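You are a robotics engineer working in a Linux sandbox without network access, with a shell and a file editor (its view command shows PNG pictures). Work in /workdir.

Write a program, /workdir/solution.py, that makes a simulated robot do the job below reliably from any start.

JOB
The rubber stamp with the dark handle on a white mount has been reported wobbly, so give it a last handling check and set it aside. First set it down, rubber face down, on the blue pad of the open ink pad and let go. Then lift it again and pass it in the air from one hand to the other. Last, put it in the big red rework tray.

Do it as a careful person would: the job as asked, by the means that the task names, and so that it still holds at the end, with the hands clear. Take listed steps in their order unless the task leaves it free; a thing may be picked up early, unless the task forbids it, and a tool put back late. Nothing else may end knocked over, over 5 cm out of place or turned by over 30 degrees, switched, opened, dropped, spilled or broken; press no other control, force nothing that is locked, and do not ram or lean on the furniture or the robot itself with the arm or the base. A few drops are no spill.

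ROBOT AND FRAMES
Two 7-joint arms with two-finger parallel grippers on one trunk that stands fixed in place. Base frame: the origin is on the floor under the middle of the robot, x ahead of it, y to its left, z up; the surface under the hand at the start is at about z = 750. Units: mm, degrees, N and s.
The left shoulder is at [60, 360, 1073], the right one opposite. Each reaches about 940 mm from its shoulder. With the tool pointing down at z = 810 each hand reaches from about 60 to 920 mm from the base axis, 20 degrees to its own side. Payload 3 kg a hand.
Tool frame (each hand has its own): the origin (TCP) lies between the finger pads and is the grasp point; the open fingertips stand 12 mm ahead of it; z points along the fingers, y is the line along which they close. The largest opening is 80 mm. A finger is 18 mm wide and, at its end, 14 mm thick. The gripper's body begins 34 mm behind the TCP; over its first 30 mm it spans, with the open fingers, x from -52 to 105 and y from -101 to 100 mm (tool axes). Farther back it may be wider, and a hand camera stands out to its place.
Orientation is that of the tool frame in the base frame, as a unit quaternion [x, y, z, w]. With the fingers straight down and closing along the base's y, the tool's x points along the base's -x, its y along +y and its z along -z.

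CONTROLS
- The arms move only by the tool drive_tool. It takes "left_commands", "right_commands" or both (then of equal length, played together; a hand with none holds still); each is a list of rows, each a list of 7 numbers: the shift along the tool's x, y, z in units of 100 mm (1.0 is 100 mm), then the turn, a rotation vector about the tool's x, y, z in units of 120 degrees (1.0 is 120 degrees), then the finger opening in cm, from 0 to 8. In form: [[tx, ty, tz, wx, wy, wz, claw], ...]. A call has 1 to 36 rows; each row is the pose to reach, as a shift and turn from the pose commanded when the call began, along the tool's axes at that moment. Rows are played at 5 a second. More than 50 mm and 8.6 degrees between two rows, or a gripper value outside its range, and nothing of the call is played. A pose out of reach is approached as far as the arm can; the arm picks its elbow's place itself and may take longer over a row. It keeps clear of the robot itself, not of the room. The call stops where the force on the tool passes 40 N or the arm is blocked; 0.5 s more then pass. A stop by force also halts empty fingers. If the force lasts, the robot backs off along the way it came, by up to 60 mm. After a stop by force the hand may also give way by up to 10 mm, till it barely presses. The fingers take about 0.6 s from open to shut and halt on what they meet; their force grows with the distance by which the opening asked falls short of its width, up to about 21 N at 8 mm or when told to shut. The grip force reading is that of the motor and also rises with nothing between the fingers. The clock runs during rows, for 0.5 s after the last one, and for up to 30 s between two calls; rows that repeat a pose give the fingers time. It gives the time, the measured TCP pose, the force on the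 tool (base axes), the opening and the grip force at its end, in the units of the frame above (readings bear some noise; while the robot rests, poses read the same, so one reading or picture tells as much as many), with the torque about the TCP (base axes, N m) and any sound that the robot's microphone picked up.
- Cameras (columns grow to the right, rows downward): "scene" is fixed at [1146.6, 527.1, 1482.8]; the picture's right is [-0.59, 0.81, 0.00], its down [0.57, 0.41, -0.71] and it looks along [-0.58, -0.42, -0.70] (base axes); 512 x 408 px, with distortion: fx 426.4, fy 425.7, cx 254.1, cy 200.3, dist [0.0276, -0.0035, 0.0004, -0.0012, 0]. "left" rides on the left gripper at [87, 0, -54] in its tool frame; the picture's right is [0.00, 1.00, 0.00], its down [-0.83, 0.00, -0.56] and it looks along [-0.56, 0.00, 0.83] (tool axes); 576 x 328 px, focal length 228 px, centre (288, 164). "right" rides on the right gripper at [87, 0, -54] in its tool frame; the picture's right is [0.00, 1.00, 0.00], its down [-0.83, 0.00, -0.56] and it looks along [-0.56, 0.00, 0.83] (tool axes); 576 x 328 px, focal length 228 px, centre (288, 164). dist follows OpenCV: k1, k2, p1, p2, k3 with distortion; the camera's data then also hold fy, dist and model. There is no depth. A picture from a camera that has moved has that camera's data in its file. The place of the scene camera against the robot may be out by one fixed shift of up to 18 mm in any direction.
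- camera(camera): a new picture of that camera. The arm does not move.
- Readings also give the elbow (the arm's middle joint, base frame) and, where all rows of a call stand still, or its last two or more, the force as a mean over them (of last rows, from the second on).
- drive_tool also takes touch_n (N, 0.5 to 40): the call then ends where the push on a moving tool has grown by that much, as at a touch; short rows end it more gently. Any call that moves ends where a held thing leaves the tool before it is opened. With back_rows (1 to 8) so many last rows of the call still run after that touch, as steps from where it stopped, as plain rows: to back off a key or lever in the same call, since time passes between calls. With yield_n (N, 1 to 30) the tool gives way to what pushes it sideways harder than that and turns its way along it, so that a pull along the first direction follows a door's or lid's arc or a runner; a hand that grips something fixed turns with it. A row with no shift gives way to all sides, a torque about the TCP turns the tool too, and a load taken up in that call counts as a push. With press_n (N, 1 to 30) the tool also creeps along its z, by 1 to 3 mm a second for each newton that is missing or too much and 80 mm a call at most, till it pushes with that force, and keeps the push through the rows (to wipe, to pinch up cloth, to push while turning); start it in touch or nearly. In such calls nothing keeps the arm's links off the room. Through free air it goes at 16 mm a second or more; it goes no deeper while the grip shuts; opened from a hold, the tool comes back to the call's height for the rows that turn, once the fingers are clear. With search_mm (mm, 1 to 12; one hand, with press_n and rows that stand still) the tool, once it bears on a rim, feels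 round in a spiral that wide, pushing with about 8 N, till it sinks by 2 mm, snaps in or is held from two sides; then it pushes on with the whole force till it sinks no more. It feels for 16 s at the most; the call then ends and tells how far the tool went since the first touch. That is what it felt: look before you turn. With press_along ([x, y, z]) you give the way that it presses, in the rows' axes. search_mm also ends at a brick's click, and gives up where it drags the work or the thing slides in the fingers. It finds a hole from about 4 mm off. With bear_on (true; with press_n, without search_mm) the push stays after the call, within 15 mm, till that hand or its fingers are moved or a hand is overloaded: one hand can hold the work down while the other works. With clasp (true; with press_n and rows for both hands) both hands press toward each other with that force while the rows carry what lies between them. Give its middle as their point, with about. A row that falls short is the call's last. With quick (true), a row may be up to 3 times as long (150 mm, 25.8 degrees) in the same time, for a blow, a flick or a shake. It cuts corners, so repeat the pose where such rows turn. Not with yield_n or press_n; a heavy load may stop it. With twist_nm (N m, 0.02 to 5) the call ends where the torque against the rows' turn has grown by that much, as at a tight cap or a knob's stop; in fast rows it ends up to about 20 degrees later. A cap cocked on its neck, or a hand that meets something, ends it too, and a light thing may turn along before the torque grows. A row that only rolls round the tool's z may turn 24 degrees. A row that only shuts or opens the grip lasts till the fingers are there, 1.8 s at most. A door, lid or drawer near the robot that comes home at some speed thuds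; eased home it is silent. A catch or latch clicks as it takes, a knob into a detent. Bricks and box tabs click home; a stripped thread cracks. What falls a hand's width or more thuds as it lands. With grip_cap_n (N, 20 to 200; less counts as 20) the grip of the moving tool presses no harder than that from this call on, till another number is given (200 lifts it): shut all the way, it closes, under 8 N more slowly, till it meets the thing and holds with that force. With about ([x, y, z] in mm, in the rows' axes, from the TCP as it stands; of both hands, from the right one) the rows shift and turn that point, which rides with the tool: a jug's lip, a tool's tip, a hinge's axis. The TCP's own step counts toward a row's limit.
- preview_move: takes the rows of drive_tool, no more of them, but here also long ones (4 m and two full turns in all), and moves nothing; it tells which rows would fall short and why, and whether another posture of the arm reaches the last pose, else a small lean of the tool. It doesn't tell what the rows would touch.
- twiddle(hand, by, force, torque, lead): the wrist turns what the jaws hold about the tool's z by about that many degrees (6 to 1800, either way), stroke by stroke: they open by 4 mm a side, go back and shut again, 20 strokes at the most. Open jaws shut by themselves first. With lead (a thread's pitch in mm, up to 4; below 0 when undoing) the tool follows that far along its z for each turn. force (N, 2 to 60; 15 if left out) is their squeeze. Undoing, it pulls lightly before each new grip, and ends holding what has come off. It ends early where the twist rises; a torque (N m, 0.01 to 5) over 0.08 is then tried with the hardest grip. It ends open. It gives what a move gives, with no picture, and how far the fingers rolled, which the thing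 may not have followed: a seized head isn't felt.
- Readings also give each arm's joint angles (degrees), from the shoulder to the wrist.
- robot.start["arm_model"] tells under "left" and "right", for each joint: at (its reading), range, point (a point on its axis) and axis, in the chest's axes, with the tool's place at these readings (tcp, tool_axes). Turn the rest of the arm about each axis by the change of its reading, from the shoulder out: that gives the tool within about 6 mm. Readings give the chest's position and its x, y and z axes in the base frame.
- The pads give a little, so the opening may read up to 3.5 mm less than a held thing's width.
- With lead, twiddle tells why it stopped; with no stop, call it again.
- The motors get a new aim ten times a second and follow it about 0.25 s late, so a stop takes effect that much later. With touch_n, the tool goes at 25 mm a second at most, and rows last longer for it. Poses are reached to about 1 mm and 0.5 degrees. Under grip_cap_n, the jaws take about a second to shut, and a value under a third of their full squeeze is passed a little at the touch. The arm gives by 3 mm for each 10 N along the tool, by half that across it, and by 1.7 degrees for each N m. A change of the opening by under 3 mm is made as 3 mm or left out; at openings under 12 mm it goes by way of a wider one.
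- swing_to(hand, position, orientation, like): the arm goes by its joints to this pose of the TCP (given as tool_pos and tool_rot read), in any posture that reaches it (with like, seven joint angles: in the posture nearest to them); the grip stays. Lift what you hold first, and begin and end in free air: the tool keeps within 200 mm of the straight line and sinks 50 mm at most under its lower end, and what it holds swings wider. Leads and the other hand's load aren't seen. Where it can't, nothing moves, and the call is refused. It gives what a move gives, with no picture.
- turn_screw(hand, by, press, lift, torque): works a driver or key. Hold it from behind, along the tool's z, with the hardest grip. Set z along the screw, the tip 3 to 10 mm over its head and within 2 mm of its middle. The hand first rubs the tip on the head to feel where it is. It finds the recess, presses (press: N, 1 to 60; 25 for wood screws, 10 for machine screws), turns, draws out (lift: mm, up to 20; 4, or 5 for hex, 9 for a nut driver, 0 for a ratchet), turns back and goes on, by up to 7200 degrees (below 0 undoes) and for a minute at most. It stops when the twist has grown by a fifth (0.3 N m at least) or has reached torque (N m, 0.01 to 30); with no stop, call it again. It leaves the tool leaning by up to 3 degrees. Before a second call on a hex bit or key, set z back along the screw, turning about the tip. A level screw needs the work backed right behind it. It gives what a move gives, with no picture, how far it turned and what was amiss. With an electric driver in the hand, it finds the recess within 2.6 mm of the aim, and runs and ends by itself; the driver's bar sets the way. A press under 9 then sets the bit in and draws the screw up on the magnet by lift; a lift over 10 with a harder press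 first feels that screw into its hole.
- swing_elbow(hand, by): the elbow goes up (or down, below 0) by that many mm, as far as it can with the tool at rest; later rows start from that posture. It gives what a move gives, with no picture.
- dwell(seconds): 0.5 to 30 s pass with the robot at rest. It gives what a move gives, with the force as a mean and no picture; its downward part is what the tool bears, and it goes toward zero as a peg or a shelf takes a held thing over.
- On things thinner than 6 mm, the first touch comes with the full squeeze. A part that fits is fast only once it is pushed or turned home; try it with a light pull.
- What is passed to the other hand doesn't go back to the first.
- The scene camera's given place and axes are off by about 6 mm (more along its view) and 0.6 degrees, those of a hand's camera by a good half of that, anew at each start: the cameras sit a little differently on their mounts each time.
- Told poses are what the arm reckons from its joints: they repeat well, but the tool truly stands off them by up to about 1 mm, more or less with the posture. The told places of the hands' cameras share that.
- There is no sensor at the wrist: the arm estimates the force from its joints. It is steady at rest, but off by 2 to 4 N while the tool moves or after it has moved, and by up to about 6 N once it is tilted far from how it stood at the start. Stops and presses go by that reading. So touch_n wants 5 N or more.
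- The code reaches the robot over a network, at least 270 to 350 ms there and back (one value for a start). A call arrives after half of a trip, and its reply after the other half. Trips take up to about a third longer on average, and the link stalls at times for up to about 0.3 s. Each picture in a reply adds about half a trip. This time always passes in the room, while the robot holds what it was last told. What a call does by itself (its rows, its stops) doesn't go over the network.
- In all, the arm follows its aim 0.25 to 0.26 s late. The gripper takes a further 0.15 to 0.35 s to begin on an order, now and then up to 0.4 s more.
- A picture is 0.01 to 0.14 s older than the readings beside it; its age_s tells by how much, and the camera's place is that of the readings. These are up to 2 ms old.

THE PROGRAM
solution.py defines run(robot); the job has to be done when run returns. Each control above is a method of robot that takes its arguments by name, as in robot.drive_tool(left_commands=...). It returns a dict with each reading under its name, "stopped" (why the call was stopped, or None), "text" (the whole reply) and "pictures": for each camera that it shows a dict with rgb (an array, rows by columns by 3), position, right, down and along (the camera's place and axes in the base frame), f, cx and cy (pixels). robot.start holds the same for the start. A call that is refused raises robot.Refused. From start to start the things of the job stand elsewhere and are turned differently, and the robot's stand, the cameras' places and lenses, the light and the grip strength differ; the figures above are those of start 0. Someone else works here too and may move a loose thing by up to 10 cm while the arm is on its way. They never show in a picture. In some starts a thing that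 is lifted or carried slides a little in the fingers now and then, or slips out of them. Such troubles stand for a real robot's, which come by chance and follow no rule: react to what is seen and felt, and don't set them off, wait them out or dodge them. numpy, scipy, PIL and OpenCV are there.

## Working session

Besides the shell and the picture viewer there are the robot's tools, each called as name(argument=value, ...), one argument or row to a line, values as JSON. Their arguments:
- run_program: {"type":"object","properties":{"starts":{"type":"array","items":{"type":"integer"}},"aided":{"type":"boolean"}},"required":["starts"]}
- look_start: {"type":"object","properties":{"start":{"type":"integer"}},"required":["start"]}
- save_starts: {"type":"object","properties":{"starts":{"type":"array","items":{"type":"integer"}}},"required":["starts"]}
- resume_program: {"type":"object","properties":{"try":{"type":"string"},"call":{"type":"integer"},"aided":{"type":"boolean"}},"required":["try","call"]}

Start 0 reads:
time_s: 0.0
left_tool_pos: [505.2, 208.4, 1036.6]
left_tool_rot: [0.001, 1.0, 0.0, 0.0]
left_wrist_force: [0.0, 0.0, 0.0]
left_ft_torque: [0.0, 0.0, 0.0]
left_grip_width: 79.9
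left_finger_force: 0.1
left_joint angles: [12.8, -10.9, 5.8, 136.3, 1.4, 54.6, 17.7]
left_elbow: [79.0, 347.0, 1399.1]
right_tool_pos: [635.0, -195.3, 1119.1]
right_tool_rot: [-0.001, 1.0, 0.0, -0.002]
right_wrist_force: [0.0, 0.0, 0.0]
right_ft_torque: [0.0, 0.0, 0.0]
right_grip_width: 79.9
right_finger_force: 0.1
right_joint angles: [11.8, 7.2, 4.5, 102.2, -0.6, 70.8, 16.2]
right_elbow: [176.9, -328.9, 1376.0]
chest position: [0.0, -0.1, 1073.0]
chest axes: [[1.0, -0.0004, 0.0], [0.0004, 1.0, 0.0], [0.0, 0.0, 1.0]]
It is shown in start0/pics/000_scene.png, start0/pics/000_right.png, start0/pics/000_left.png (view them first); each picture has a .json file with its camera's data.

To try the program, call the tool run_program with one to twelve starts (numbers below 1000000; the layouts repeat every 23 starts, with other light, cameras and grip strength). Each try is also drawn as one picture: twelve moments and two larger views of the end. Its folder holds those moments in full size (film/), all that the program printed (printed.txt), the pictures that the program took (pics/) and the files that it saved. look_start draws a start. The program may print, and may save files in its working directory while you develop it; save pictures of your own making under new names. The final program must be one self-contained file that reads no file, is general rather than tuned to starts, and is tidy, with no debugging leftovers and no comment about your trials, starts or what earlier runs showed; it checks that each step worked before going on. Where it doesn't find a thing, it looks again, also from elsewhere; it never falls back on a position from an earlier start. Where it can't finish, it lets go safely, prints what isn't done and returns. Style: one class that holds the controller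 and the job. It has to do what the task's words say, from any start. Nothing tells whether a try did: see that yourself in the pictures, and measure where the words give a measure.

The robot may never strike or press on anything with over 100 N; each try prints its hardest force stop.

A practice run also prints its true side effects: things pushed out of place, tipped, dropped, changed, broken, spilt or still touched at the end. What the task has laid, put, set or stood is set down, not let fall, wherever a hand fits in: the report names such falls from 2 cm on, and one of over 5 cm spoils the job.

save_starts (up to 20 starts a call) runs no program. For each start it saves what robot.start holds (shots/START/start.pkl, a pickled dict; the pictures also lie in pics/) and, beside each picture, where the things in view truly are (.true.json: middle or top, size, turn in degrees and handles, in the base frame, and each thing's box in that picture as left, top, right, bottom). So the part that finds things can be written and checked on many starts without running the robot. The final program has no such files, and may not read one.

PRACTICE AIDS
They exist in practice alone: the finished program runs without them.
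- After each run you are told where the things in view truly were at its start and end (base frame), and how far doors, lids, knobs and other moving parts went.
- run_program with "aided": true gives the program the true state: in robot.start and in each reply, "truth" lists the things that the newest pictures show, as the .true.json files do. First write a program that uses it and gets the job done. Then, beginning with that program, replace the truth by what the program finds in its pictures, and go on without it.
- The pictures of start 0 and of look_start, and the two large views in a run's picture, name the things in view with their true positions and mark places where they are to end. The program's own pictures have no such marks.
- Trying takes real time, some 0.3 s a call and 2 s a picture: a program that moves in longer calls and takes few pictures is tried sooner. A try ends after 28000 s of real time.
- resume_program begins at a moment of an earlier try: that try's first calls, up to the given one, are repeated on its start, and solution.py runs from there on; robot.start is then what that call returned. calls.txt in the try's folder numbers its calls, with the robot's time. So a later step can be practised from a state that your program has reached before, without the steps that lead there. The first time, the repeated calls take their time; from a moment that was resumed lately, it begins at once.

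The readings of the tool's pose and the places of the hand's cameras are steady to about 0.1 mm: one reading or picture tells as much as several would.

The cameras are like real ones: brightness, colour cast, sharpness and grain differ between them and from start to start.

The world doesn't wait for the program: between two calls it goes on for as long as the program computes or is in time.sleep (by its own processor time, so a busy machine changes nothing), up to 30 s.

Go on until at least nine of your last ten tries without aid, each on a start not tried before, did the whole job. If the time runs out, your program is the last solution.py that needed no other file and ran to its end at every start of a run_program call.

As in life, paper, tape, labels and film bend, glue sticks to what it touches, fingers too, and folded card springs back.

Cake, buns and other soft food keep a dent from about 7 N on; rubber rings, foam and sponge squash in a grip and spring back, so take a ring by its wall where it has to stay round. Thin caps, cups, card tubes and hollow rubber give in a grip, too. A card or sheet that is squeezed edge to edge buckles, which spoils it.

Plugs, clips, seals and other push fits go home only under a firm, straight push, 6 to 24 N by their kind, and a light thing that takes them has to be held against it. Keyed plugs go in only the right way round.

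```bash
cd /workdir; ls -laR . | head -50; cat start0/pics/*.json; nproc; python3 -c "import cv2, numpy, scipy; print(cv2.__version__, numpy.__version__, scipy.__version__)"
```

```text
.:
total 16
drwxr-xr-x  4 agent agent 4096 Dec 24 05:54 .
drwxr-xr-x 22 root  root  4096 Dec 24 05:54 ..
drwxr-xr-x  2 agent agent 4096 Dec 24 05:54 pics
drwxr-xr-x  3 agent agent 4096 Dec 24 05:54 start0

./pics:
total 8
drwxr-xr-x 2 agent agent 4096 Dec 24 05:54 .
drwxr-xr-x 4 agent agent 4096 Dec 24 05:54 ..

./start0:
total 12
drwxr-xr-x 3 agent agent 4096 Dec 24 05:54 .
drwxr-xr-x 4 agent agent 4096 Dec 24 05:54 ..
drwxr-xr-x 2 agent agent 4096 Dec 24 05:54 pics

./start0/pics:
total 932
drwxr-xr-x 2 agent agent   4096 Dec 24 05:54 .
drwxr-xr-x 3 agent agent   4096 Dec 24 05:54 ..
-rw-r--r-- 1 agent agent    194 Jan  1  1970 000_left.json
-rw-r--r-- 1 agent agent 272630 Jan  1  1970 000_left.png
-rw-r--r-- 1 agent agent    195 Jan  1  1970 000_right.json
-rw-r--r-- 1 agent agent 311959 Jan  1  1970 000_right.png
-rw-r--r-- 1 agent agent    276 Jan  1  1970 000_scene.json
-rw-r--r-- 1 agent agent 341896 Jan  1  1970 000_scene.png
{"position": [417.4, 209.8, 1090.4], "right": [0.0021, 1.0, 0.0001], "down": [0.8263, -0.0018, 0.5632], "along": [0.5632, -0.0011, -0.8264], "f": 227.8, "cx": 288.0, "cy": 164.0, "age_s": 0.016}{"position": [549.2, -195.4, 1173.5], "right": [-0.0021, 1.0, -0.0007], "down": [0.8279, 0.0021, 0.5609], "along": [0.5609, 0.0006, -0.8279], "f": 227.8, "cx": 288.0, "cy": 164.0, "age_s": 0.032}{"position": [1146.6, 527.1, 1482.8], "right": [-0.5857, 0.8105, 0.0], "down": [0.5679, 0.4104, -0.7134], "along": [-0.5783, -0.4179, -0.7007], "f": 426.4, "cx": 254.1, "cy": 200.3, "fy": 425.7, "dist": [0.0276, -0.0035, 0.0004, -0.0012, 0], "model": "radial", "age_s": 0.026}2
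4.12.0 2.3.5 1.16.1
```

View /workdir/start0/pics/000_scene.png

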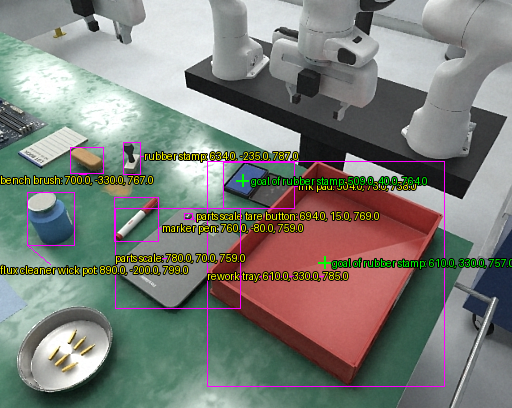

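View /workdir/start0/pics/000_right.png

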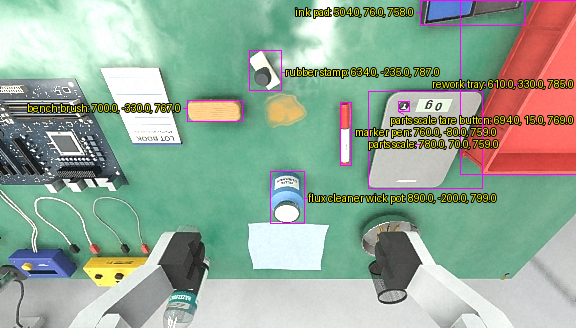

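View /workdir/start0/pics/000_left.png

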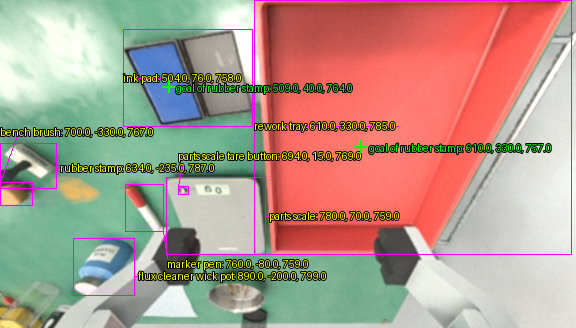

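save_starts(
  starts=[0,1,2,3,4,5,6,7,8,9,10,11,12,13,14,15,16,17,18,19],
)

```text
shots/0: start.pkl, pics/000_scene.true.json, pics/000_right.true.json, pics/000_left.true.json
shots/1: start.pkl, pics/000_scene.true.json, pics/000_right.true.json, pics/000_left.true.json
shots/2: start.pkl, pics/000_scene.true.json, pics/000_right.true.json, pics/000_left.true.json
shots/3: start.pkl, pics/000_scene.true.json, pics/000_right.true.json, pics/000_left.true.json
shots/4: start.pkl, pics/000_scene.true.json, pics/000_right.true.json, pics/000_left.true.json
shots/5: start.pkl, pics/000_scene.true.json, pics/000_right.true.json, pics/000_left.true.json
shots/6: start.pkl, pics/000_scene.true.json, pics/000_right.true.json, pics/000_left.true.json
shots/7: start.pkl, pics/000_scene.true.json, pics/000_right.true.json, pics/000_left.true.json
shots/8: start.pkl, pics/000_scene.true.json, pics/000_right.true.json, pics/000_left.true.json
shots/9: start.pkl, pics/000_scene.true.json, pics/000_right.true.json, pics/000_left.true.json
shots/10: start.pkl, pics/000_scene.true.json, pics/000_right.true.json, pics/000_left.true.json
shots/11: start.pkl, pics/000_scene.true.json, pics/000_right.true.json, pics/000_left.true.json
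shots/12: start.pkl, pics/000_scene.true.json, pics/000_right.true.json, pics/000_left.true.json
shots/13: start.pkl, pics/000_scene.true.json, pics/000_right.true.json, pics/000_left.true.json
shots/14: start.pkl, pics/000_scene.true.json, pics/000_right.true.json, pics/000_left.true.json
shots/15: start.pkl, pics/000_scene.true.json, pics/000_right.true.json, pics/000_left.true.json
shots/16: start.pkl, pics/000_scene.true.json, pics/000_right.true.json, pics/000_left.true.json
shots/17: start.pkl, pics/000_scene.true.json, pics/000_right.true.json, pics/000_left.true.json
shots/18: start.pkl, pics/000_scene.true.json, pics/000_right.true.json, pics/000_left.true.json
shots/19: start.pkl, pics/000_scene.true.json, pics/000_right.true.json, pics/000_left.true.json
```

save_starts(
  starts=[20,21,22,23,24,25,26,27,28,29,30,31,32,33,34,35,36,37,38,39],
)

```text
shots/20: start.pkl, pics/000_scene.true.json, pics/000_right.true.json, pics/000_left.true.json
shots/21: start.pkl, pics/000_scene.true.json, pics/000_right.true.json, pics/000_left.true.json
shots/22: start.pkl, pics/000_scene.true.json, pics/000_right.true.json, pics/000_left.true.json
shots/23: start.pkl, pics/000_scene.true.json, pics/000_right.true.json, pics/000_left.true.json
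shots/24: start.pkl, pics/000_scene.true.json, pics/000_right.true.json, pics/000_left.true.json
shots/25: start.pkl, pics/000_scene.true.json, pics/000_right.true.json, pics/000_left.true.json
shots/26: start.pkl, pics/000_scene.true.json, pics/000_right.true.json, pics/000_left.true.json
shots/27: start.pkl, pics/000_scene.true.json, pics/000_right.true.json, pics/000_left.true.json
shots/28: start.pkl, pics/000_scene.true.json, pics/000_right.true.json, pics/000_left.true.json
shots/29: start.pkl, pics/000_scene.true.json, pics/000_right.true.json, pics/000_left.true.json
shots/30: start.pkl, pics/000_scene.true.json, pics/000_right.true.json, pics/000_left.true.json
shots/31: start.pkl, pics/000_scene.true.json, pics/000_right.true.json, pics/000_left.true.json
shots/32: start.pkl, pics/000_scene.true.json, pics/000_right.true.json, pics/000_left.true.json
shots/33: start.pkl, pics/000_scene.true.json, pics/000_right.true.json, pics/000_left.true.json
shots/34: start.pkl, pics/000_scene.true.json, pics/000_right.true.json, pics/000_left.true.json
shots/35: start.pkl, pics/000_scene.true.json, pics/000_right.true.json, pics/000_left.true.json
shots/36: start.pkl, pics/000_scene.true.json, pics/000_right.true.json, pics/000_left.true.json
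shots/37: start.pkl, pics/000_scene.true.json, pics/000_right.true.json, pics/000_left.true.json
shots/38: start.pkl, pics/000_scene.true.json, pics/000_right.true.json, pics/000_left.true.json
shots/39: start.pkl, pics/000_scene.true.json, pics/000_right.true.json, pics/000_left.true.json
```

```bash
cd /workdir; ls shots/0 shots/0/pics; cat shots/0/pics/000_scene.true.json; echo; python3 -c "
import pickle
d=pickle.load(open('shots/0/start.pkl','rb'))
for k,v in d.items():
    if k=='pictures':
        for c,p in v.items(): print(c,{a:(b.shape if a=='rgb' else b) for a,b in p.items()})
    else: print(k,':',v)
"
```

```text
shots/0:
pics
start.pkl

shots/0/pics:
000_left.json
000_left.png
000_left.true.json
000_right.json
000_right.png
000_right.true.json
000_scene.json
000_scene.png
000_scene.true.json
{"time_s": 0.0, "things": [{"name": "rubber stamp", "centre": [634.0, -235.0, 787.0], "size": [58.0, 27.0, 74.0], "yaw": -149.0, "tilt": 0, "foot_top_z": [750.0, 824.0], "box": [123, 142, 140, 174]}, {"name": "ink pad", "top": [509.0, 40.0, 764.0], "size": [96.0, 58.0], "yaw": 8.0}, {"name": "rework tray", "centre": [610.0, 330.0, 785.0], "size": [400.0, 300.0, 70.0], "yaw": 180.0, "tilt": 0, "foot_top_z": [750.0, 820.0], "box": [207, 161, 444, 386]}, {"name": "ink pad", "centre": [504.0, 76.0, 758.0], "size": [110.0, 144.0, 16.0], "yaw": 8.0, "tilt": 0, "foot_top_z": [750.0, 766.0], "box": [223, 162, 294, 208]}, {"name": "bench brush", "centre": [700.0, -330.0, 767.0], "size": [95.0, 36.0, 34.0], "yaw": -90.0, "tilt": 0, "foot_top_z": [750.0, 784.0], "box": [70, 147, 103, 173]}, {"name": "parts scale tare button", "centre": [694.0, 15.0, 769.0], "handles": [[694.0, 15.0, 771.0]], "moves": "slides", "axis": [0.0, 0.0, -1.0], "now": -0.0, "shut_open": [0.0, 2.0], "box":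 [184, 213, 192, 219]}, {"name": "marker pen", "centre": [760.0, -80.0, 759.0], "size": [135.0, 20.0, 18.0], "yaw": -172.0, "tilt": 0, "foot_top_z": [750.0, 768.0], "box": [114, 197, 158, 241]}, {"name": "parts scale", "centre": [780.0, 70.0, 759.0], "size": [170.0, 220.0, 18.0], "yaw": -90.0, "tilt": 0, "foot_top_z": [750.0, 768.0], "box": [115, 208, 240, 308]}, {"name": "flux cleaner wick pot", "centre": [890.0, -200.0, 799.0], "size": [72.0, 72.0, 98.0], "yaw": 180.0, "tilt": 0, "foot_top_z": [750.0, 848.0], "box": [27, 192, 74, 245]}]}
stopped : None
text : time_s: 0.0
left_tool_pos: [505.2, 208.4, 1036.6]
left_tool_rot: [0.001, 1.0, 0.0, 0.0]
left_wrist_force: [0.0, 0.0, 0.0]
left_ft_torque: [0.0, 0.0, 0.0]
left_grip_width: 79.9
left_finger_force: 0.1
left_joint angles: [12.8, -10.9, 5.8, 136.3, 1.4, 54.6, 17.7]
left_elbow: [79.0, 347.0, 1399.1]
right_tool_pos: [635.0, -195.3, 1119.1]
right_tool_rot: [-0.001, 1.0, 0.0, -0.002]
right_wrist_force: [0.0, 0.0, 0.0]
right_ft_torque: [0.0, 0.0, 0.0]
right_grip_width: 79.9
right_finger_force: 0.1
right_joint angles: [11.8, 7.2, 4.5, 102.2, -0.6, 70.8, 16.2]
right_elbow: [176.9, -328.9, 1376.0]
chest position: [0.0, -0.1, 1073.0]
chest axes: [[1.0, -0.0004, 0.0], [0.0004, 1.0, 0.0], [0.0, 0.0, 1.0]]
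time_s : 0.0
left_tool_pos : [505.2, 208.4, 1036.6]
left_tool_rot : [0.001, 1.0, 0.0, 0.0]
left_wrist_force : [0.0, 0.0, 0.0]
left_ft_torque : [0.0, 0.0, 0.0]
left_grip_width : 79.9
left_finger_force : 0.1
left_joint angles : [12.8, -10.9, 5.8, 136.3, 1.4, 54.6, 17.7]
left_elbow : [79.0, 347.0, 1399.1]
right_tool_pos : [635.0, -195.3, 1119.1]
right_tool_rot : [-0.001, 1.0, 0.0, -0.002]
right_wrist_force : [0.0, 0.0, 0.0]
right_ft_torque : [0.0, 0.0, 0.0]
right_grip_width : 79.9
right_finger_force : 0.1
right_joint angles : [11.8, 7.2, 4.5, 102.2, -0.6, 70.8, 16.2]
right_elbow : [176.9, -328.9, 1376.0]
chest position : [0.0, -0.1, 1073.0]
chest axes : [[1.0, -0.0004, 0.0], [0.0004, 1.0, 0.0], [0.0, 0.0, 1.0]]
scene {'position': array([1146.6,  527.1, 1482.8]), 'right': array([-0.5857,  0.8105,  0.    ]), 'down': array([ 0.5679,  0.4104, -0.7134]), 'along': array([-0.5783, -0.4179, -0.7007]), 'f': 426.4, 'cx': 254.1, 'cy': 200.3, 'fy': 425.7, 'dist': array([ 0.0276, -0.0035,  0.0004, -0.0012,  0.    ]), 'model': 'radial', 'age_s': 0.026, 'rgb': (408, 512, 3)}
right {'position': array([ 549.2, -195.4, 1173.5]), 'right': array([-2.1e-03,  1.0e+00, -7.0e-04]), 'down': array([0.8279, 0.0021, 0.5609]), 'along': array([ 5.609e-01,  6.000e-04, -8.279e-01]), 'f': 227.8, 'cx': 288.0, 'cy': 164.0, 'age_s': 0.032, 'rgb': (328, 576, 3)}
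left {'position': array([ 417.4,  209.8, 1090.4]), 'right': array([2.1e-03, 1.0e+00, 1.0e-04]), 'down': array([ 0.8263, -0.0018,  0.5632]), 'along': array([ 0.5632, -0.0011, -0.8264]), 'f': 227.8, 'cx': 288.0, 'cy': 164.0, 'age_s': 0.016, 'rgb': (328, 576, 3)}
arm_model : {'left': {'at': [12.78, -10.91, 5.85, 136.27, 1.37, 54.58, 17.67], 'range': [[-164.0, 164.0], [-99.0, 99.0], [-164.0, 164.0], [6.0, 174.0], [-164.0, 164.0], [-33.0, 179.0], [-209.0, 119.0]], 'point': [[60.0, 360.0, 0.0], [60.0, 360.0, 0.0], [1.7, 373.2, 310.3], [78.4, 347.2, 325.8], [421.4, 235.4, 170.6], [421.4, 235.4, 170.6], [505.2, 208.6, 63.6]], 'axis': [[0.0, 0.0, -1.0], [0.2213, 0.9752, 0.0], [0.1846, -0.0419, -0.9819], [0.3177, 0.948, 0.0193], [-0.7763, 0.2484, 0.5794], [0.3046, 0.9525, -0.0002], [-0.0001, 0.0002, 1.0]], 'slides': [False, False, False, False, False, False, False], 'tcp': [505.3, 208.6, -36.4], 'tool_axes': [[-1.0, 0.0011, -0.0001], [0.0011, 1.0, -0.0002], [0.0001, -0.0002, -1.0]]}, 'right': {'at': [11.75, 7.2, 4.48, 102.22, -0.59, 70.78, 16.22], 'range': [[-164.0, 164.0], [-99.0, 99.0], [-164.0, 164.0], [6.0, 174.0], [-164.0, 164.0], [-33.0, 179.0], [-209.0, 119.0]], 'point': [[60.0, -360.0, 0.0], [60.0, -360.0, 0.0], [98.8, -351.9, 313.5], [177.3, -329.0, 303.2], [551.3, -219.9, 253.5], [551.3, -219.9, 253.5], [635.4, -195.1, 146.2]], 'axis': [[0.0, 0.0, 1.0], [-0.2037, 0.979, 0.0], [0.1226, 0.0255, 0.9921], [-0.2789, 0.9603, 0.0098], [0.9049, 0.2662, -0.3321], [-0.2822, 0.9594, 0.0001], [-0.003, -0.0008, -1.0]], 'slides': [False, False, False, False, False, False, False], 'tcp': [635.1, -195.2, 46.2], 'tool_axes': [[-1.0, -0.003, 0.003], [-0.003, 1.0, -0.0008], [-0.003, -0.0008, -1.0]]}}
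```

```bash
cd /workdir; cat > lib_dev.py <<'E'
import pickle, json, numpy as np
def load(s):
    d=pickle.load(open(f'shots/{s}/start.pkl','rb'))
    T={}
    for c in ('scene','left','right'):
        for t in json.load(open(f'shots/{s}/pics/000_{c}.true.json'))['things']:
            n=t['name']
            if n=='ink pad' and 'top' in t: n='pad'
            T.setdefault(n,dict(t)); T[n].setdefault('boxes',{})[c]=t.get('box')
    return d,T
E
python3 -c "
from lib_dev import *
for s in range(40):
    d,T=load(s)
    st=T['rubber stamp'];p=T['pad'];tr=T['rework tray']
    print(s,'stamp',st['centre'],st['size'],st['yaw'],'| pad',p['top'],p['size'],p['yaw'],'| tray',tr['centre'],tr['size'],tr['yaw'])
for s in range(40):
    d,T=load(s)
    print(s,d['left_tool_pos'],d['right_tool_pos'],d['chest position'],d['pictures']['scene']['position'],[ (n) for n in T if n not in ('rubber stamp','pad','rework tray','ink pad')])
"
python3 -c "
from PIL import Image
for k in range(2):
    W=Image.new('RGB',(512*4,408*3))
    for i in range(12):
        W.paste(Image.open(f'shots/{k*12+i}/pics/000_scene.png'),(512*(i%4),408*(i//4)))
    W.save(f'pics/m_scene{k}.png')
"
```

```text
0 stamp [634.0, -235.0, 787.0] [58.0, 27.0, 74.0] -149.0 | pad [509.0, 40.0, 764.0] [96.0, 58.0] 8.0 | tray [610.0, 330.0, 785.0] [400.0, 300.0, 70.0] 180.0
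1 stamp [622.0, -242.0, 787.0] [58.0, 27.0, 74.0] 12.0 | pad [463.0, -11.0, 764.0] [96.0, 58.0] 97.0 | tray [505.0, 323.0, 785.0] [400.0, 300.0, 70.0] -10.0
2 stamp [544.0, -321.0, 787.0] [58.0, 27.0, 74.0] 40.0 | pad [496.0, -97.0, 764.0] [96.0, 58.0] -25.0 | tray [560.0, 355.0, 785.0] [400.0, 300.0, 70.0] -160.0
3 stamp [360.0, -235.0, 787.0] [58.0, 27.0, 74.0] 174.0 | pad [442.0, -17.0, 764.0] [96.0, 58.0] -163.0 | tray [670.0, 335.0, 785.0] [400.0, 300.0, 70.0] -171.0
4 stamp [409.0, -296.0, 787.0] [58.0, 27.0, 74.0] 70.0 | pad [577.0, -251.0, 764.0] [96.0, 58.0] 5.0 | tray [765.0, 349.0, 785.0] [400.0, 300.0, 70.0] 173.0
5 stamp [749.0, -172.0, 787.0] [58.0, 27.0, 74.0] 145.0 | pad [553.0, -26.0, 764.0] [96.0, 58.0] 77.0 | tray [587.0, 416.0, 785.0] [400.0, 300.0, 70.0] 0.0
6 stamp [668.0, -246.0, 787.0] [58.0, 27.0, 74.0] 90.0 | pad [460.0, -115.0, 764.0] [96.0, 58.0] 5.0 | tray [665.0, 345.0, 785.0] [400.0, 300.0, 70.0] -100.0
7 stamp [570.0, -223.0, 787.0] [58.0, 27.0, 74.0] -98.0 | pad [663.0, -101.0, 764.0] [96.0, 58.0] 179.0 | tray [862.0, 400.0, 785.0] [400.0, 300.0, 70.0] -162.0
8 stamp [438.0, -122.0, 787.0] [58.0, 27.0, 74.0] 118.0 | pad [588.0, -189.0, 764.0] [96.0, 58.0] 154.0 | tray [766.0, 287.0, 785.0] [400.0, 300.0, 70.0] -174.0
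9 stamp [467.0, -318.0, 787.0] [58.0, 27.0, 74.0] -81.0 | pad [506.0, 27.0, 764.0] [96.0, 58.0] -124.0 | tray [634.0, 380.0, 785.0] [400.0, 300.0, 70.0] 93.0
10 stamp [500.0, -21.0, 787.0] [58.0, 27.0, 74.0] 167.0 | pad [642.0, -212.0, 764.0] [96.0, 58.0] 3.0 | tray [599.0, 410.0, 785.0] [400.0, 300.0, 70.0] -161.0
11 stamp [462.0, -378.0, 787.0] [58.0, 27.0, 74.0] 129.0 | pad [523.0, -246.0, 764.0] [96.0, 58.0] 51.0 | tray [591.0, 283.0, 785.0] [400.0, 300.0, 70.0] 4.0
12 stamp [356.0, -305.0, 787.0] [58.0, 27.0, 74.0] 110.0 | pad [495.0, -26.0, 764.0] [96.0, 58.0] -34.0 | tray [552.0, 361.0, 785.0] [400.0, 300.0, 70.0] 168.0
13 stamp [617.0, -397.0, 787.0] [58.0, 27.0, 74.0] -55.0 | pad [541.0, -254.0, 764.0] [96.0, 58.0] 9.0 | tray [563.0, 357.0, 785.0] [400.0, 300.0, 70.0] -11.0
14 stamp [544.0, -207.0, 787.0] [58.0, 27.0, 74.0] -99.0 | pad [409.0, 26.0, 764.0] [96.0, 58.0] -40.0 | tray [612.0, 384.0, 785.0] [400.0, 300.0, 70.0] 172.0
15 stamp [334.0, -256.0, 787.0] [58.0, 27.0, 74.0] -134.0 | pad [324.0, -94.0, 764.0] [96.0, 58.0] -17.0 | tray [647.0, 402.0, 785.0] [400.0, 300.0, 70.0] 10.0
16 stamp [405.0, -315.0, 787.0] [58.0, 27.0, 74.0] -72.0 | pad [476.0, -59.0, 764.0] [96.0, 58.0] -76.0 | tray [527.0, 303.0, 785.0] [400.0, 300.0, 70.0] -174.0
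17 stamp [483.0, -124.0, 787.0] [58.0, 27.0, 74.0] 137.0 | pad [616.0, -298.0, 764.0] [96.0, 58.0] 32.0 | tray [687.0, 345.0, 785.0] [400.0, 300.0, 70.0] -87.0
18 stamp [550.0, -242.0, 787.0] [58.0, 27.0, 74.0] 19.0 | pad [489.0, -13.0, 764.0] [96.0, 58.0] 158.0 | tray [544.0, 370.0, 785.0] [400.0, 300.0, 70.0] -2.0
19 stamp [491.0, -412.0, 787.0] [58.0, 27.0, 74.0] -31.0 | pad [530.0, -106.0, 764.0] [96.0, 58.0] 134.0 | tray [641.0, 374.0, 785.0] [400.0, 300.0, 70.0] -171.0
20 stamp [635.0, -151.0, 787.0] [58.0, 27.0, 74.0] 142.0 | pad [424.0, -26.0, 764.0] [96.0, 58.0] -166.0 | tray [435.0, 385.0, 785.0] [400.0, 300.0, 70.0] -174.0
21 stamp [349.0, -258.0, 787.0] [58.0, 27.0, 74.0] 84.0 | pad [314.0, 46.0, 764.0] [96.0, 58.0] -121.0 | tray [570.0, 373.0, 785.0] [400.0, 300.0, 70.0] 90.0
22 stamp [575.0, -374.0, 787.0] [58.0, 27.0, 74.0] 0.0 | pad [575.0, -202.0, 764.0] [96.0, 58.0] -22.0 | tray [666.0, 324.0, 785.0] [400.0, 300.0, 70.0] -169.0
23 stamp [634.0, -235.0, 787.0] [58.0, 27.0, 74.0] -149.0 | pad [509.0, 40.0, 764.0] [96.0, 58.0] 8.0 | tray [610.0, 330.0, 785.0] [400.0, 300.0, 70.0] 180.0
24 stamp [622.0, -242.0, 787.0] [58.0, 27.0, 74.0] 12.0 | pad [463.0, -11.0, 764.0] [96.0, 58.0] 97.0 | tray [505.0, 323.0, 785.0] [400.0, 300.0, 70.0] -10.0
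25 stamp [544.0, -321.0, 787.0] [58.0, 27.0, 74.0] 40.0 | pad [496.0, -97.0, 764.0] [96.0, 58.0] -25.0 | tray [560.0, 355.0, 785.0] [400.0, 300.0, 70.0] -160.0
26 stamp [360.0, -235.0, 787.0] [58.0, 27.0, 74.0] 174.0 | pad [442.0, -17.0, 764.0] [96.0, 58.0] -163.0 | tray [670.0, 335.0, 785.0] [400.0, 300.0, 70.0] -171.0
27 stamp [409.0, -296.0, 787.0] [58.0, 27.0, 74.0] 70.0 | pad [577.0, -251.0, 764.0] [96.0, 58.0] 5.0 | tray [765.0, 349.0, 785.0] [400.0, 300.0, 70.0] 173.0
28 stamp [749.0, -172.0, 787.0] [58.0, 27.0, 74.0] 145.0 | pad [553.0, -25.0, 764.0] [96.0, 58.0] 77.0 | tray [587.0, 416.0, 785.0] [400.0, 300.0, 70.0] 1.0
29 stamp [668.0, -246.0, 787.0] [58.0, 27.0, 74.0] 90.0 | pad [460.0, -115.0, 764.0] [96.0, 58.0] 5.0 | tray [665.0, 345.0, 785.0] [400.0, 300.0, 70.0] -100.0
30 stamp [570.0, -223.0, 787.0] [58.0, 27.0, 74.0] -98.0 | pad [663.0, -101.0, 764.0] [96.0, 58.0] 179.0 | tray [862.0, 400.0, 785.0] [400.0, 300.0, 70.0] -162.0
31 stamp [438.0, -122.0, 787.0] [58.0, 27.0, 74.0] 118.0 | pad [588.0, -190.0, 764.0] [96.0, 58.0] 154.0 | tray [766.0, 287.0, 785.0] [400.0, 300.0, 70.0] -174.0
32 stamp [467.0, -318.0, 787.0] [58.0, 27.0, 74.0] -81.0 | pad [506.0, 27.0, 764.0] [96.0, 58.0] -124.0 | tray [634.0, 380.0, 785.0] [400.0, 300.0, 70.0] 93.0
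33 stamp [500.0, -21.0, 787.0] [58.0, 27.0, 74.0] 167.0 | pad [642.0, -212.0, 764.0] [96.0, 58.0] 3.0 | tray [599.0, 410.0, 785.0] [400.0, 300.0, 70.0] -161.0
34 stamp [462.0, -378.0, 787.0] [58.0, 27.0, 74.0] 129.0 | pad [523.0, -246.0, 764.0] [96.0, 58.0] 51.0 | tray [591.0, 283.0, 785.0] [400.0, 300.0, 70.0] 4.0
35 stamp [356.0, -305.0, 787.0] [58.0, 27.0, 74.0] 110.0 | pad [495.0, -26.0, 764.0] [96.0, 58.0] -34.0 | tray [552.0, 361.0, 785.0] [400.0, 300.0, 70.0] 168.0
36 stamp [617.0, -397.0, 787.0] [58.0, 27.0, 74.0] -55.0 | pad [541.0, -254.0, 764.0] [96.0, 58.0] 9.0 | tray [563.0, 357.0, 785.0] [400.0, 300.0, 70.0] -11.0
37 stamp [544.0, -207.0, 787.0] [58.0, 27.0, 74.0] -99.0 | pad [409.0, 26.0, 764.0] [96.0, 58.0] -40.0 | tray [612.0, 384.0, 785.0] [400.0, 300.0, 70.0] 172.0
38 stamp [334.0, -256.0, 787.0] [58.0, 27.0, 74.0] -134.0 | pad [324.0, -94.0, 764.0] [96.0, 58.0] -17.0 | tray [647.0, 402.0, 785.0] [400.0, 300.0, 70.0] 10.0
39 stamp [405.0, -315.0, 787.0] [58.0, 27.0, 74.0] -72.0 | pad [476.0, -59.0, 764.0] [96.0, 58.0] -76.0 | tray [527.0, 303.0, 785.0] [400.0, 300.0, 70.0] -174.0
0 [505.2, 208.4, 1036.6] [635.0, -195.3, 1119.1] [0.0, -0.1, 1073.0] [1146.6  527.1 1482.8] ['bench brush', 'parts scale tare button', 'marker pen', 'parts scale', 'flux cleaner wick pot']
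1 [488.2, 286.7, 1063.5] [639.4, -247.6, 1055.0] [-0.0, 0.1, 1073.0] [1418.6  570.  1654.4] ['bench brush', 'marker pen', 'flux cleaner wick pot', 'parts scale tare button', 'lot book', 'parts scale']
2 [650.3, 247.0, 1135.5] [597.0, -254.8, 1122.3] [-0.0, 0.1, 1073.0] [1253.1   33.3 1603.6] ['bench brush', 'marker pen', 'parts scale tare button', 'flux cleaner wick pot']
3 [500.9, 267.6, 1044.3] [622.6, -259.4, 1097.8] [-0.0, -0.0, 1073.1] [1204.9  616.3 1460.8] ['bench brush', 'marker pen', 'flux cleaner wick pot', 'parts scale tare button', 'lot book', 'parts scale']
4 [599.8, 242.8, 1136.2] [507.0, -265.0, 1036.0] [0.1, -0.0, 1073.2] [ 304.4  890.1 1561.2] ['bench brush', 'marker pen', 'parts scale tare button', 'lot book']
5 [604.6, 351.0, 1081.7] [649.3, -165.6, 1033.7] [-0.0, -0.1, 1073.0] [ 342.4  918.2 1436.2] ['bench brush', 'marker pen', 'parts scale tare button', 'flux cleaner wick pot', 'parts scale', 'lot book']
6 [653.3, 196.1, 1123.2] [489.9, -207.2, 1124.8] [0.1, -0.0, 1073.1] [1040.2 -781.1 1748.5] ['parts scale', 'parts scale tare button', 'bench brush']
7 [613.0, 302.6, 1121.8] [633.2, -263.3, 1117.9] [0.1, 0.2, 1073.1] [1339.3  603.7 1640.2] ['bench brush', 'lot book', 'marker pen']
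8 [608.3, 276.8, 1051.0] [511.6, -229.5, 1098.1] [0.1, 0.1, 1072.9] [1340.8  211.9 1556.6] ['bench brush', 'parts scale tare button', 'parts scale', 'marker pen']
9 [475.4, 195.9, 1099.8] [622.9, -159.5, 1040.6] [-0.1, 0.1, 1072.9] [ 983.7  613.9 1673.7] ['bench brush', 'parts scale tare button', 'marker pen', 'flux cleaner wick pot', 'parts scale', 'lot book']
10 [554.4, 277.1, 1086.3] [546.3, -132.7, 1100.2] [0.2, 0.1, 1073.1] [1151.4  743.1 1458.8] ['parts scale tare button', 'marker pen', 'bench brush']
11 [596.2, 149.6, 1115.8] [483.7, -317.0, 1040.9] [0.1, -0.2, 1073.0] [1220.6  478.3 1414.1] ['bench brush', 'parts scale tare button', 'lot book', 'parts scale', 'marker pen']
12 [513.4, 253.4, 1066.1] [637.6, -183.4, 1060.5] [-0.0, -0.0, 1072.8] [1222.6  750.7 1848.7] ['marker pen', 'parts scale tare button', 'flux cleaner wick pot', 'bench brush', 'parts scale']
13 [663.0, 112.9, 1103.0] [454.8, -314.4, 1122.3] [0.1, 0.0, 1073.0] [1100.6  587.9 1573.1] ['parts scale tare button', 'parts scale', 'marker pen', 'bench brush']
14 [538.2, 376.2, 1036.3] [555.8, -154.5, 1069.0] [-0.0, -0.1, 1072.9] [ 984.7  799.3 1491.2] ['parts scale tare button', 'marker pen', 'bench brush', 'parts scale', 'flux cleaner wick pot']
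15 [516.0, 282.4, 1108.4] [569.9, -167.9, 1084.7] [-0.0, 0.0, 1072.9] [ 936.3 -632.2 1445.3] ['flux cleaner wick pot', 'marker pen', 'bench brush', 'parts scale tare button', 'parts scale', 'lot book']
16 [624.4, 258.9, 1051.8] [537.3, -252.6, 1066.6] [0.1, 0.0, 1073.0] [ 890.5 -446.7 1623.6] ['bench brush', 'marker pen', 'parts scale tare button', 'parts scale', 'lot book', 'flux cleaner wick pot']
17 [630.1, 279.0, 1110.4] [482.3, -177.6, 1036.9] [-0.1, 0.1, 1073.0] [1363.9  897.2 1650.1] ['parts scale tare button', 'bench brush', 'marker pen']
18 [500.1, 234.3, 1042.7] [594.9, -268.7, 1091.7] [0.1, -0.1, 1073.2] [1199.5  388.1 1482.3] ['bench brush', 'marker pen', 'flux cleaner wick pot', 'parts scale tare button', 'parts scale', 'lot book']
19 [512.7, 187.6, 1072.7] [492.8, -235.7, 1048.3] [-0.2, 0.2, 1072.9] [1285.3 -204.5 1626.2] ['bench brush', 'marker pen', 'parts scale tare button', 'parts scale', 'flux cleaner wick pot', 'lot book']
20 [533.1, 314.5, 1138.3] [593.8, -157.2, 1038.7] [0.0, -0.2, 1072.9] [1008.5  638.6 1437.9] ['flux cleaner wick pot', 'marker pen', 'bench brush', 'parts scale tare button', 'parts scale', 'lot book', 'brass standoff']
21 [563.4, 363.8, 1103.8] [510.7, -130.1, 1097.7] [0.0, 0.1, 1072.9] [ 353.3  795.4 1694.6] ['marker pen', 'parts scale tare button', 'bench brush', 'flux cleaner wick pot', 'parts scale']
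22 [490.7, 164.2, 1089.3] [546.8, -264.9, 1093.2] [-0.0, -0.1, 1073.1] [1003.3  500.7 1731.3] ['bench brush', 'parts scale tare button', 'marker pen']
23 [530.8, 268.3, 1042.7] [499.0, -176.7, 1138.0] [0.2, -0.0, 1073.0] [1319.7  236.2 1396.1] ['parts scale tare button', 'parts scale', 'bench brush']
24 [640.5, 280.8, 1125.5] [501.3, -243.6, 1140.7] [0.1, 0.0, 1073.1] [1056.4 -467.6 1902.7] ['bench brush', 'marker pen', 'parts scale tare button']
25 [601.4, 168.6, 1060.3] [549.6, -301.0, 1077.9] [-0.1, 0.0, 1073.0] [1229.4  107.7 1633.3] ['bench brush', 'parts scale tare button', 'parts scale', 'marker pen', 'lot book', 'flux cleaner wick pot']
26 [575.2, 290.1, 1045.0] [552.8, -169.1, 1045.2] [-0.1, 0.0, 1073.0] [1034.7  491.  1710.8] ['parts scale tare button', 'marker pen', 'bench brush', 'parts scale', 'flux cleaner wick pot']
27 [644.8, 175.7, 1047.5] [544.8, -305.1, 1089.7] [0.1, -0.0, 1072.9] [1483.3  787.8 1732.4] ['parts scale tare button', 'parts scale', 'bench brush', 'marker pen', 'lot book']
28 [579.3, 345.8, 1124.0] [634.4, -215.4, 1076.4] [0.1, 0.1, 1072.8] [ 996.8  646.6 1588.4] ['bench brush', 'marker pen', 'parts scale tare button', 'flux cleaner wick pot', 'lot book']
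29 [600.3, 227.2, 1064.9] [575.1, -264.2, 1058.7] [-0.1, -0.2, 1072.9] [1261.   579.8 1968.6] ['bench brush', 'marker pen', 'parts scale tare button', 'parts scale', 'flux cleaner wick pot', 'lot book']
30 [612.9, 270.4, 1105.4] [626.9, -187.6, 1129.6] [0.0, -0.2, 1073.0] [1320.9  557.7 1680.9] ['bench brush', 'marker pen', 'parts scale tare button']
31 [475.3, 221.2, 1120.7] [589.9, -243.6, 1098.0] [-0.1, -0.1, 1072.9] [1103.3  479.6 1690.7] ['bench brush', 'marker pen', 'parts scale tare button', 'flux cleaner wick pot']
32 [446.5, 255.6, 1062.9] [508.8, -137.3, 1135.1] [0.1, -0.2, 1072.9] [1266.2  270.9 1577.6] []
33 [559.3, 340.9, 1038.0] [612.6, -132.4, 1046.3] [0.0, -0.0, 1072.9] [ 161.9  825.9 1569.6] ['parts scale tare button', 'marker pen', 'bench brush', 'parts scale', 'flux cleaner wick pot']
34 [408.7, 37.6, 1094.4] [394.2, -333.4, 1042.3] [0.1, 0.2, 1073.1] [1336.1  740.2 1676.9] ['bench brush', 'parts scale tare button']
35 [526.9, 270.1, 1070.9] [478.8, -212.3, 1103.5] [0.0, 0.1, 1073.0] [1062.6  302.2 1715.2] ['bench brush', 'parts scale tare button', 'marker pen', 'parts scale']
36 [581.9, 138.8, 1097.8] [486.6, -296.7, 1077.8] [0.0, -0.2, 1073.0] [1187.   374.5 1632.7] ['bench brush', 'parts scale tare button', 'parts scale']
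37 [466.7, 247.9, 1050.1] [608.5, -219.0, 1033.4] [0.2, -0.0, 1073.1] [1039.1  609.8 1617. ] ['marker pen', 'bench brush', 'parts scale tare button', 'flux cleaner wick pot', 'parts scale', 'lot book']
38 [649.0, 261.8, 1050.6] [528.5, -258.9, 1052.4] [0.0, -0.2, 1073.0] [1036.2  542.6 1725.5] ['bench brush', 'flux cleaner wick pot', 'parts scale', 'marker pen', 'lot book', 'parts scale tare button', 'brass standoff', 'steel parts dish']
39 [601.0, 203.8, 1072.1] [573.3, -295.6, 1064.7] [0.0, 0.2, 1072.9] [ 188.3  841.9 1431. ] ['bench brush', 'marker pen', 'parts scale tare button', 'parts scale', 'lot book', 'flux cleaner wick pot']
```

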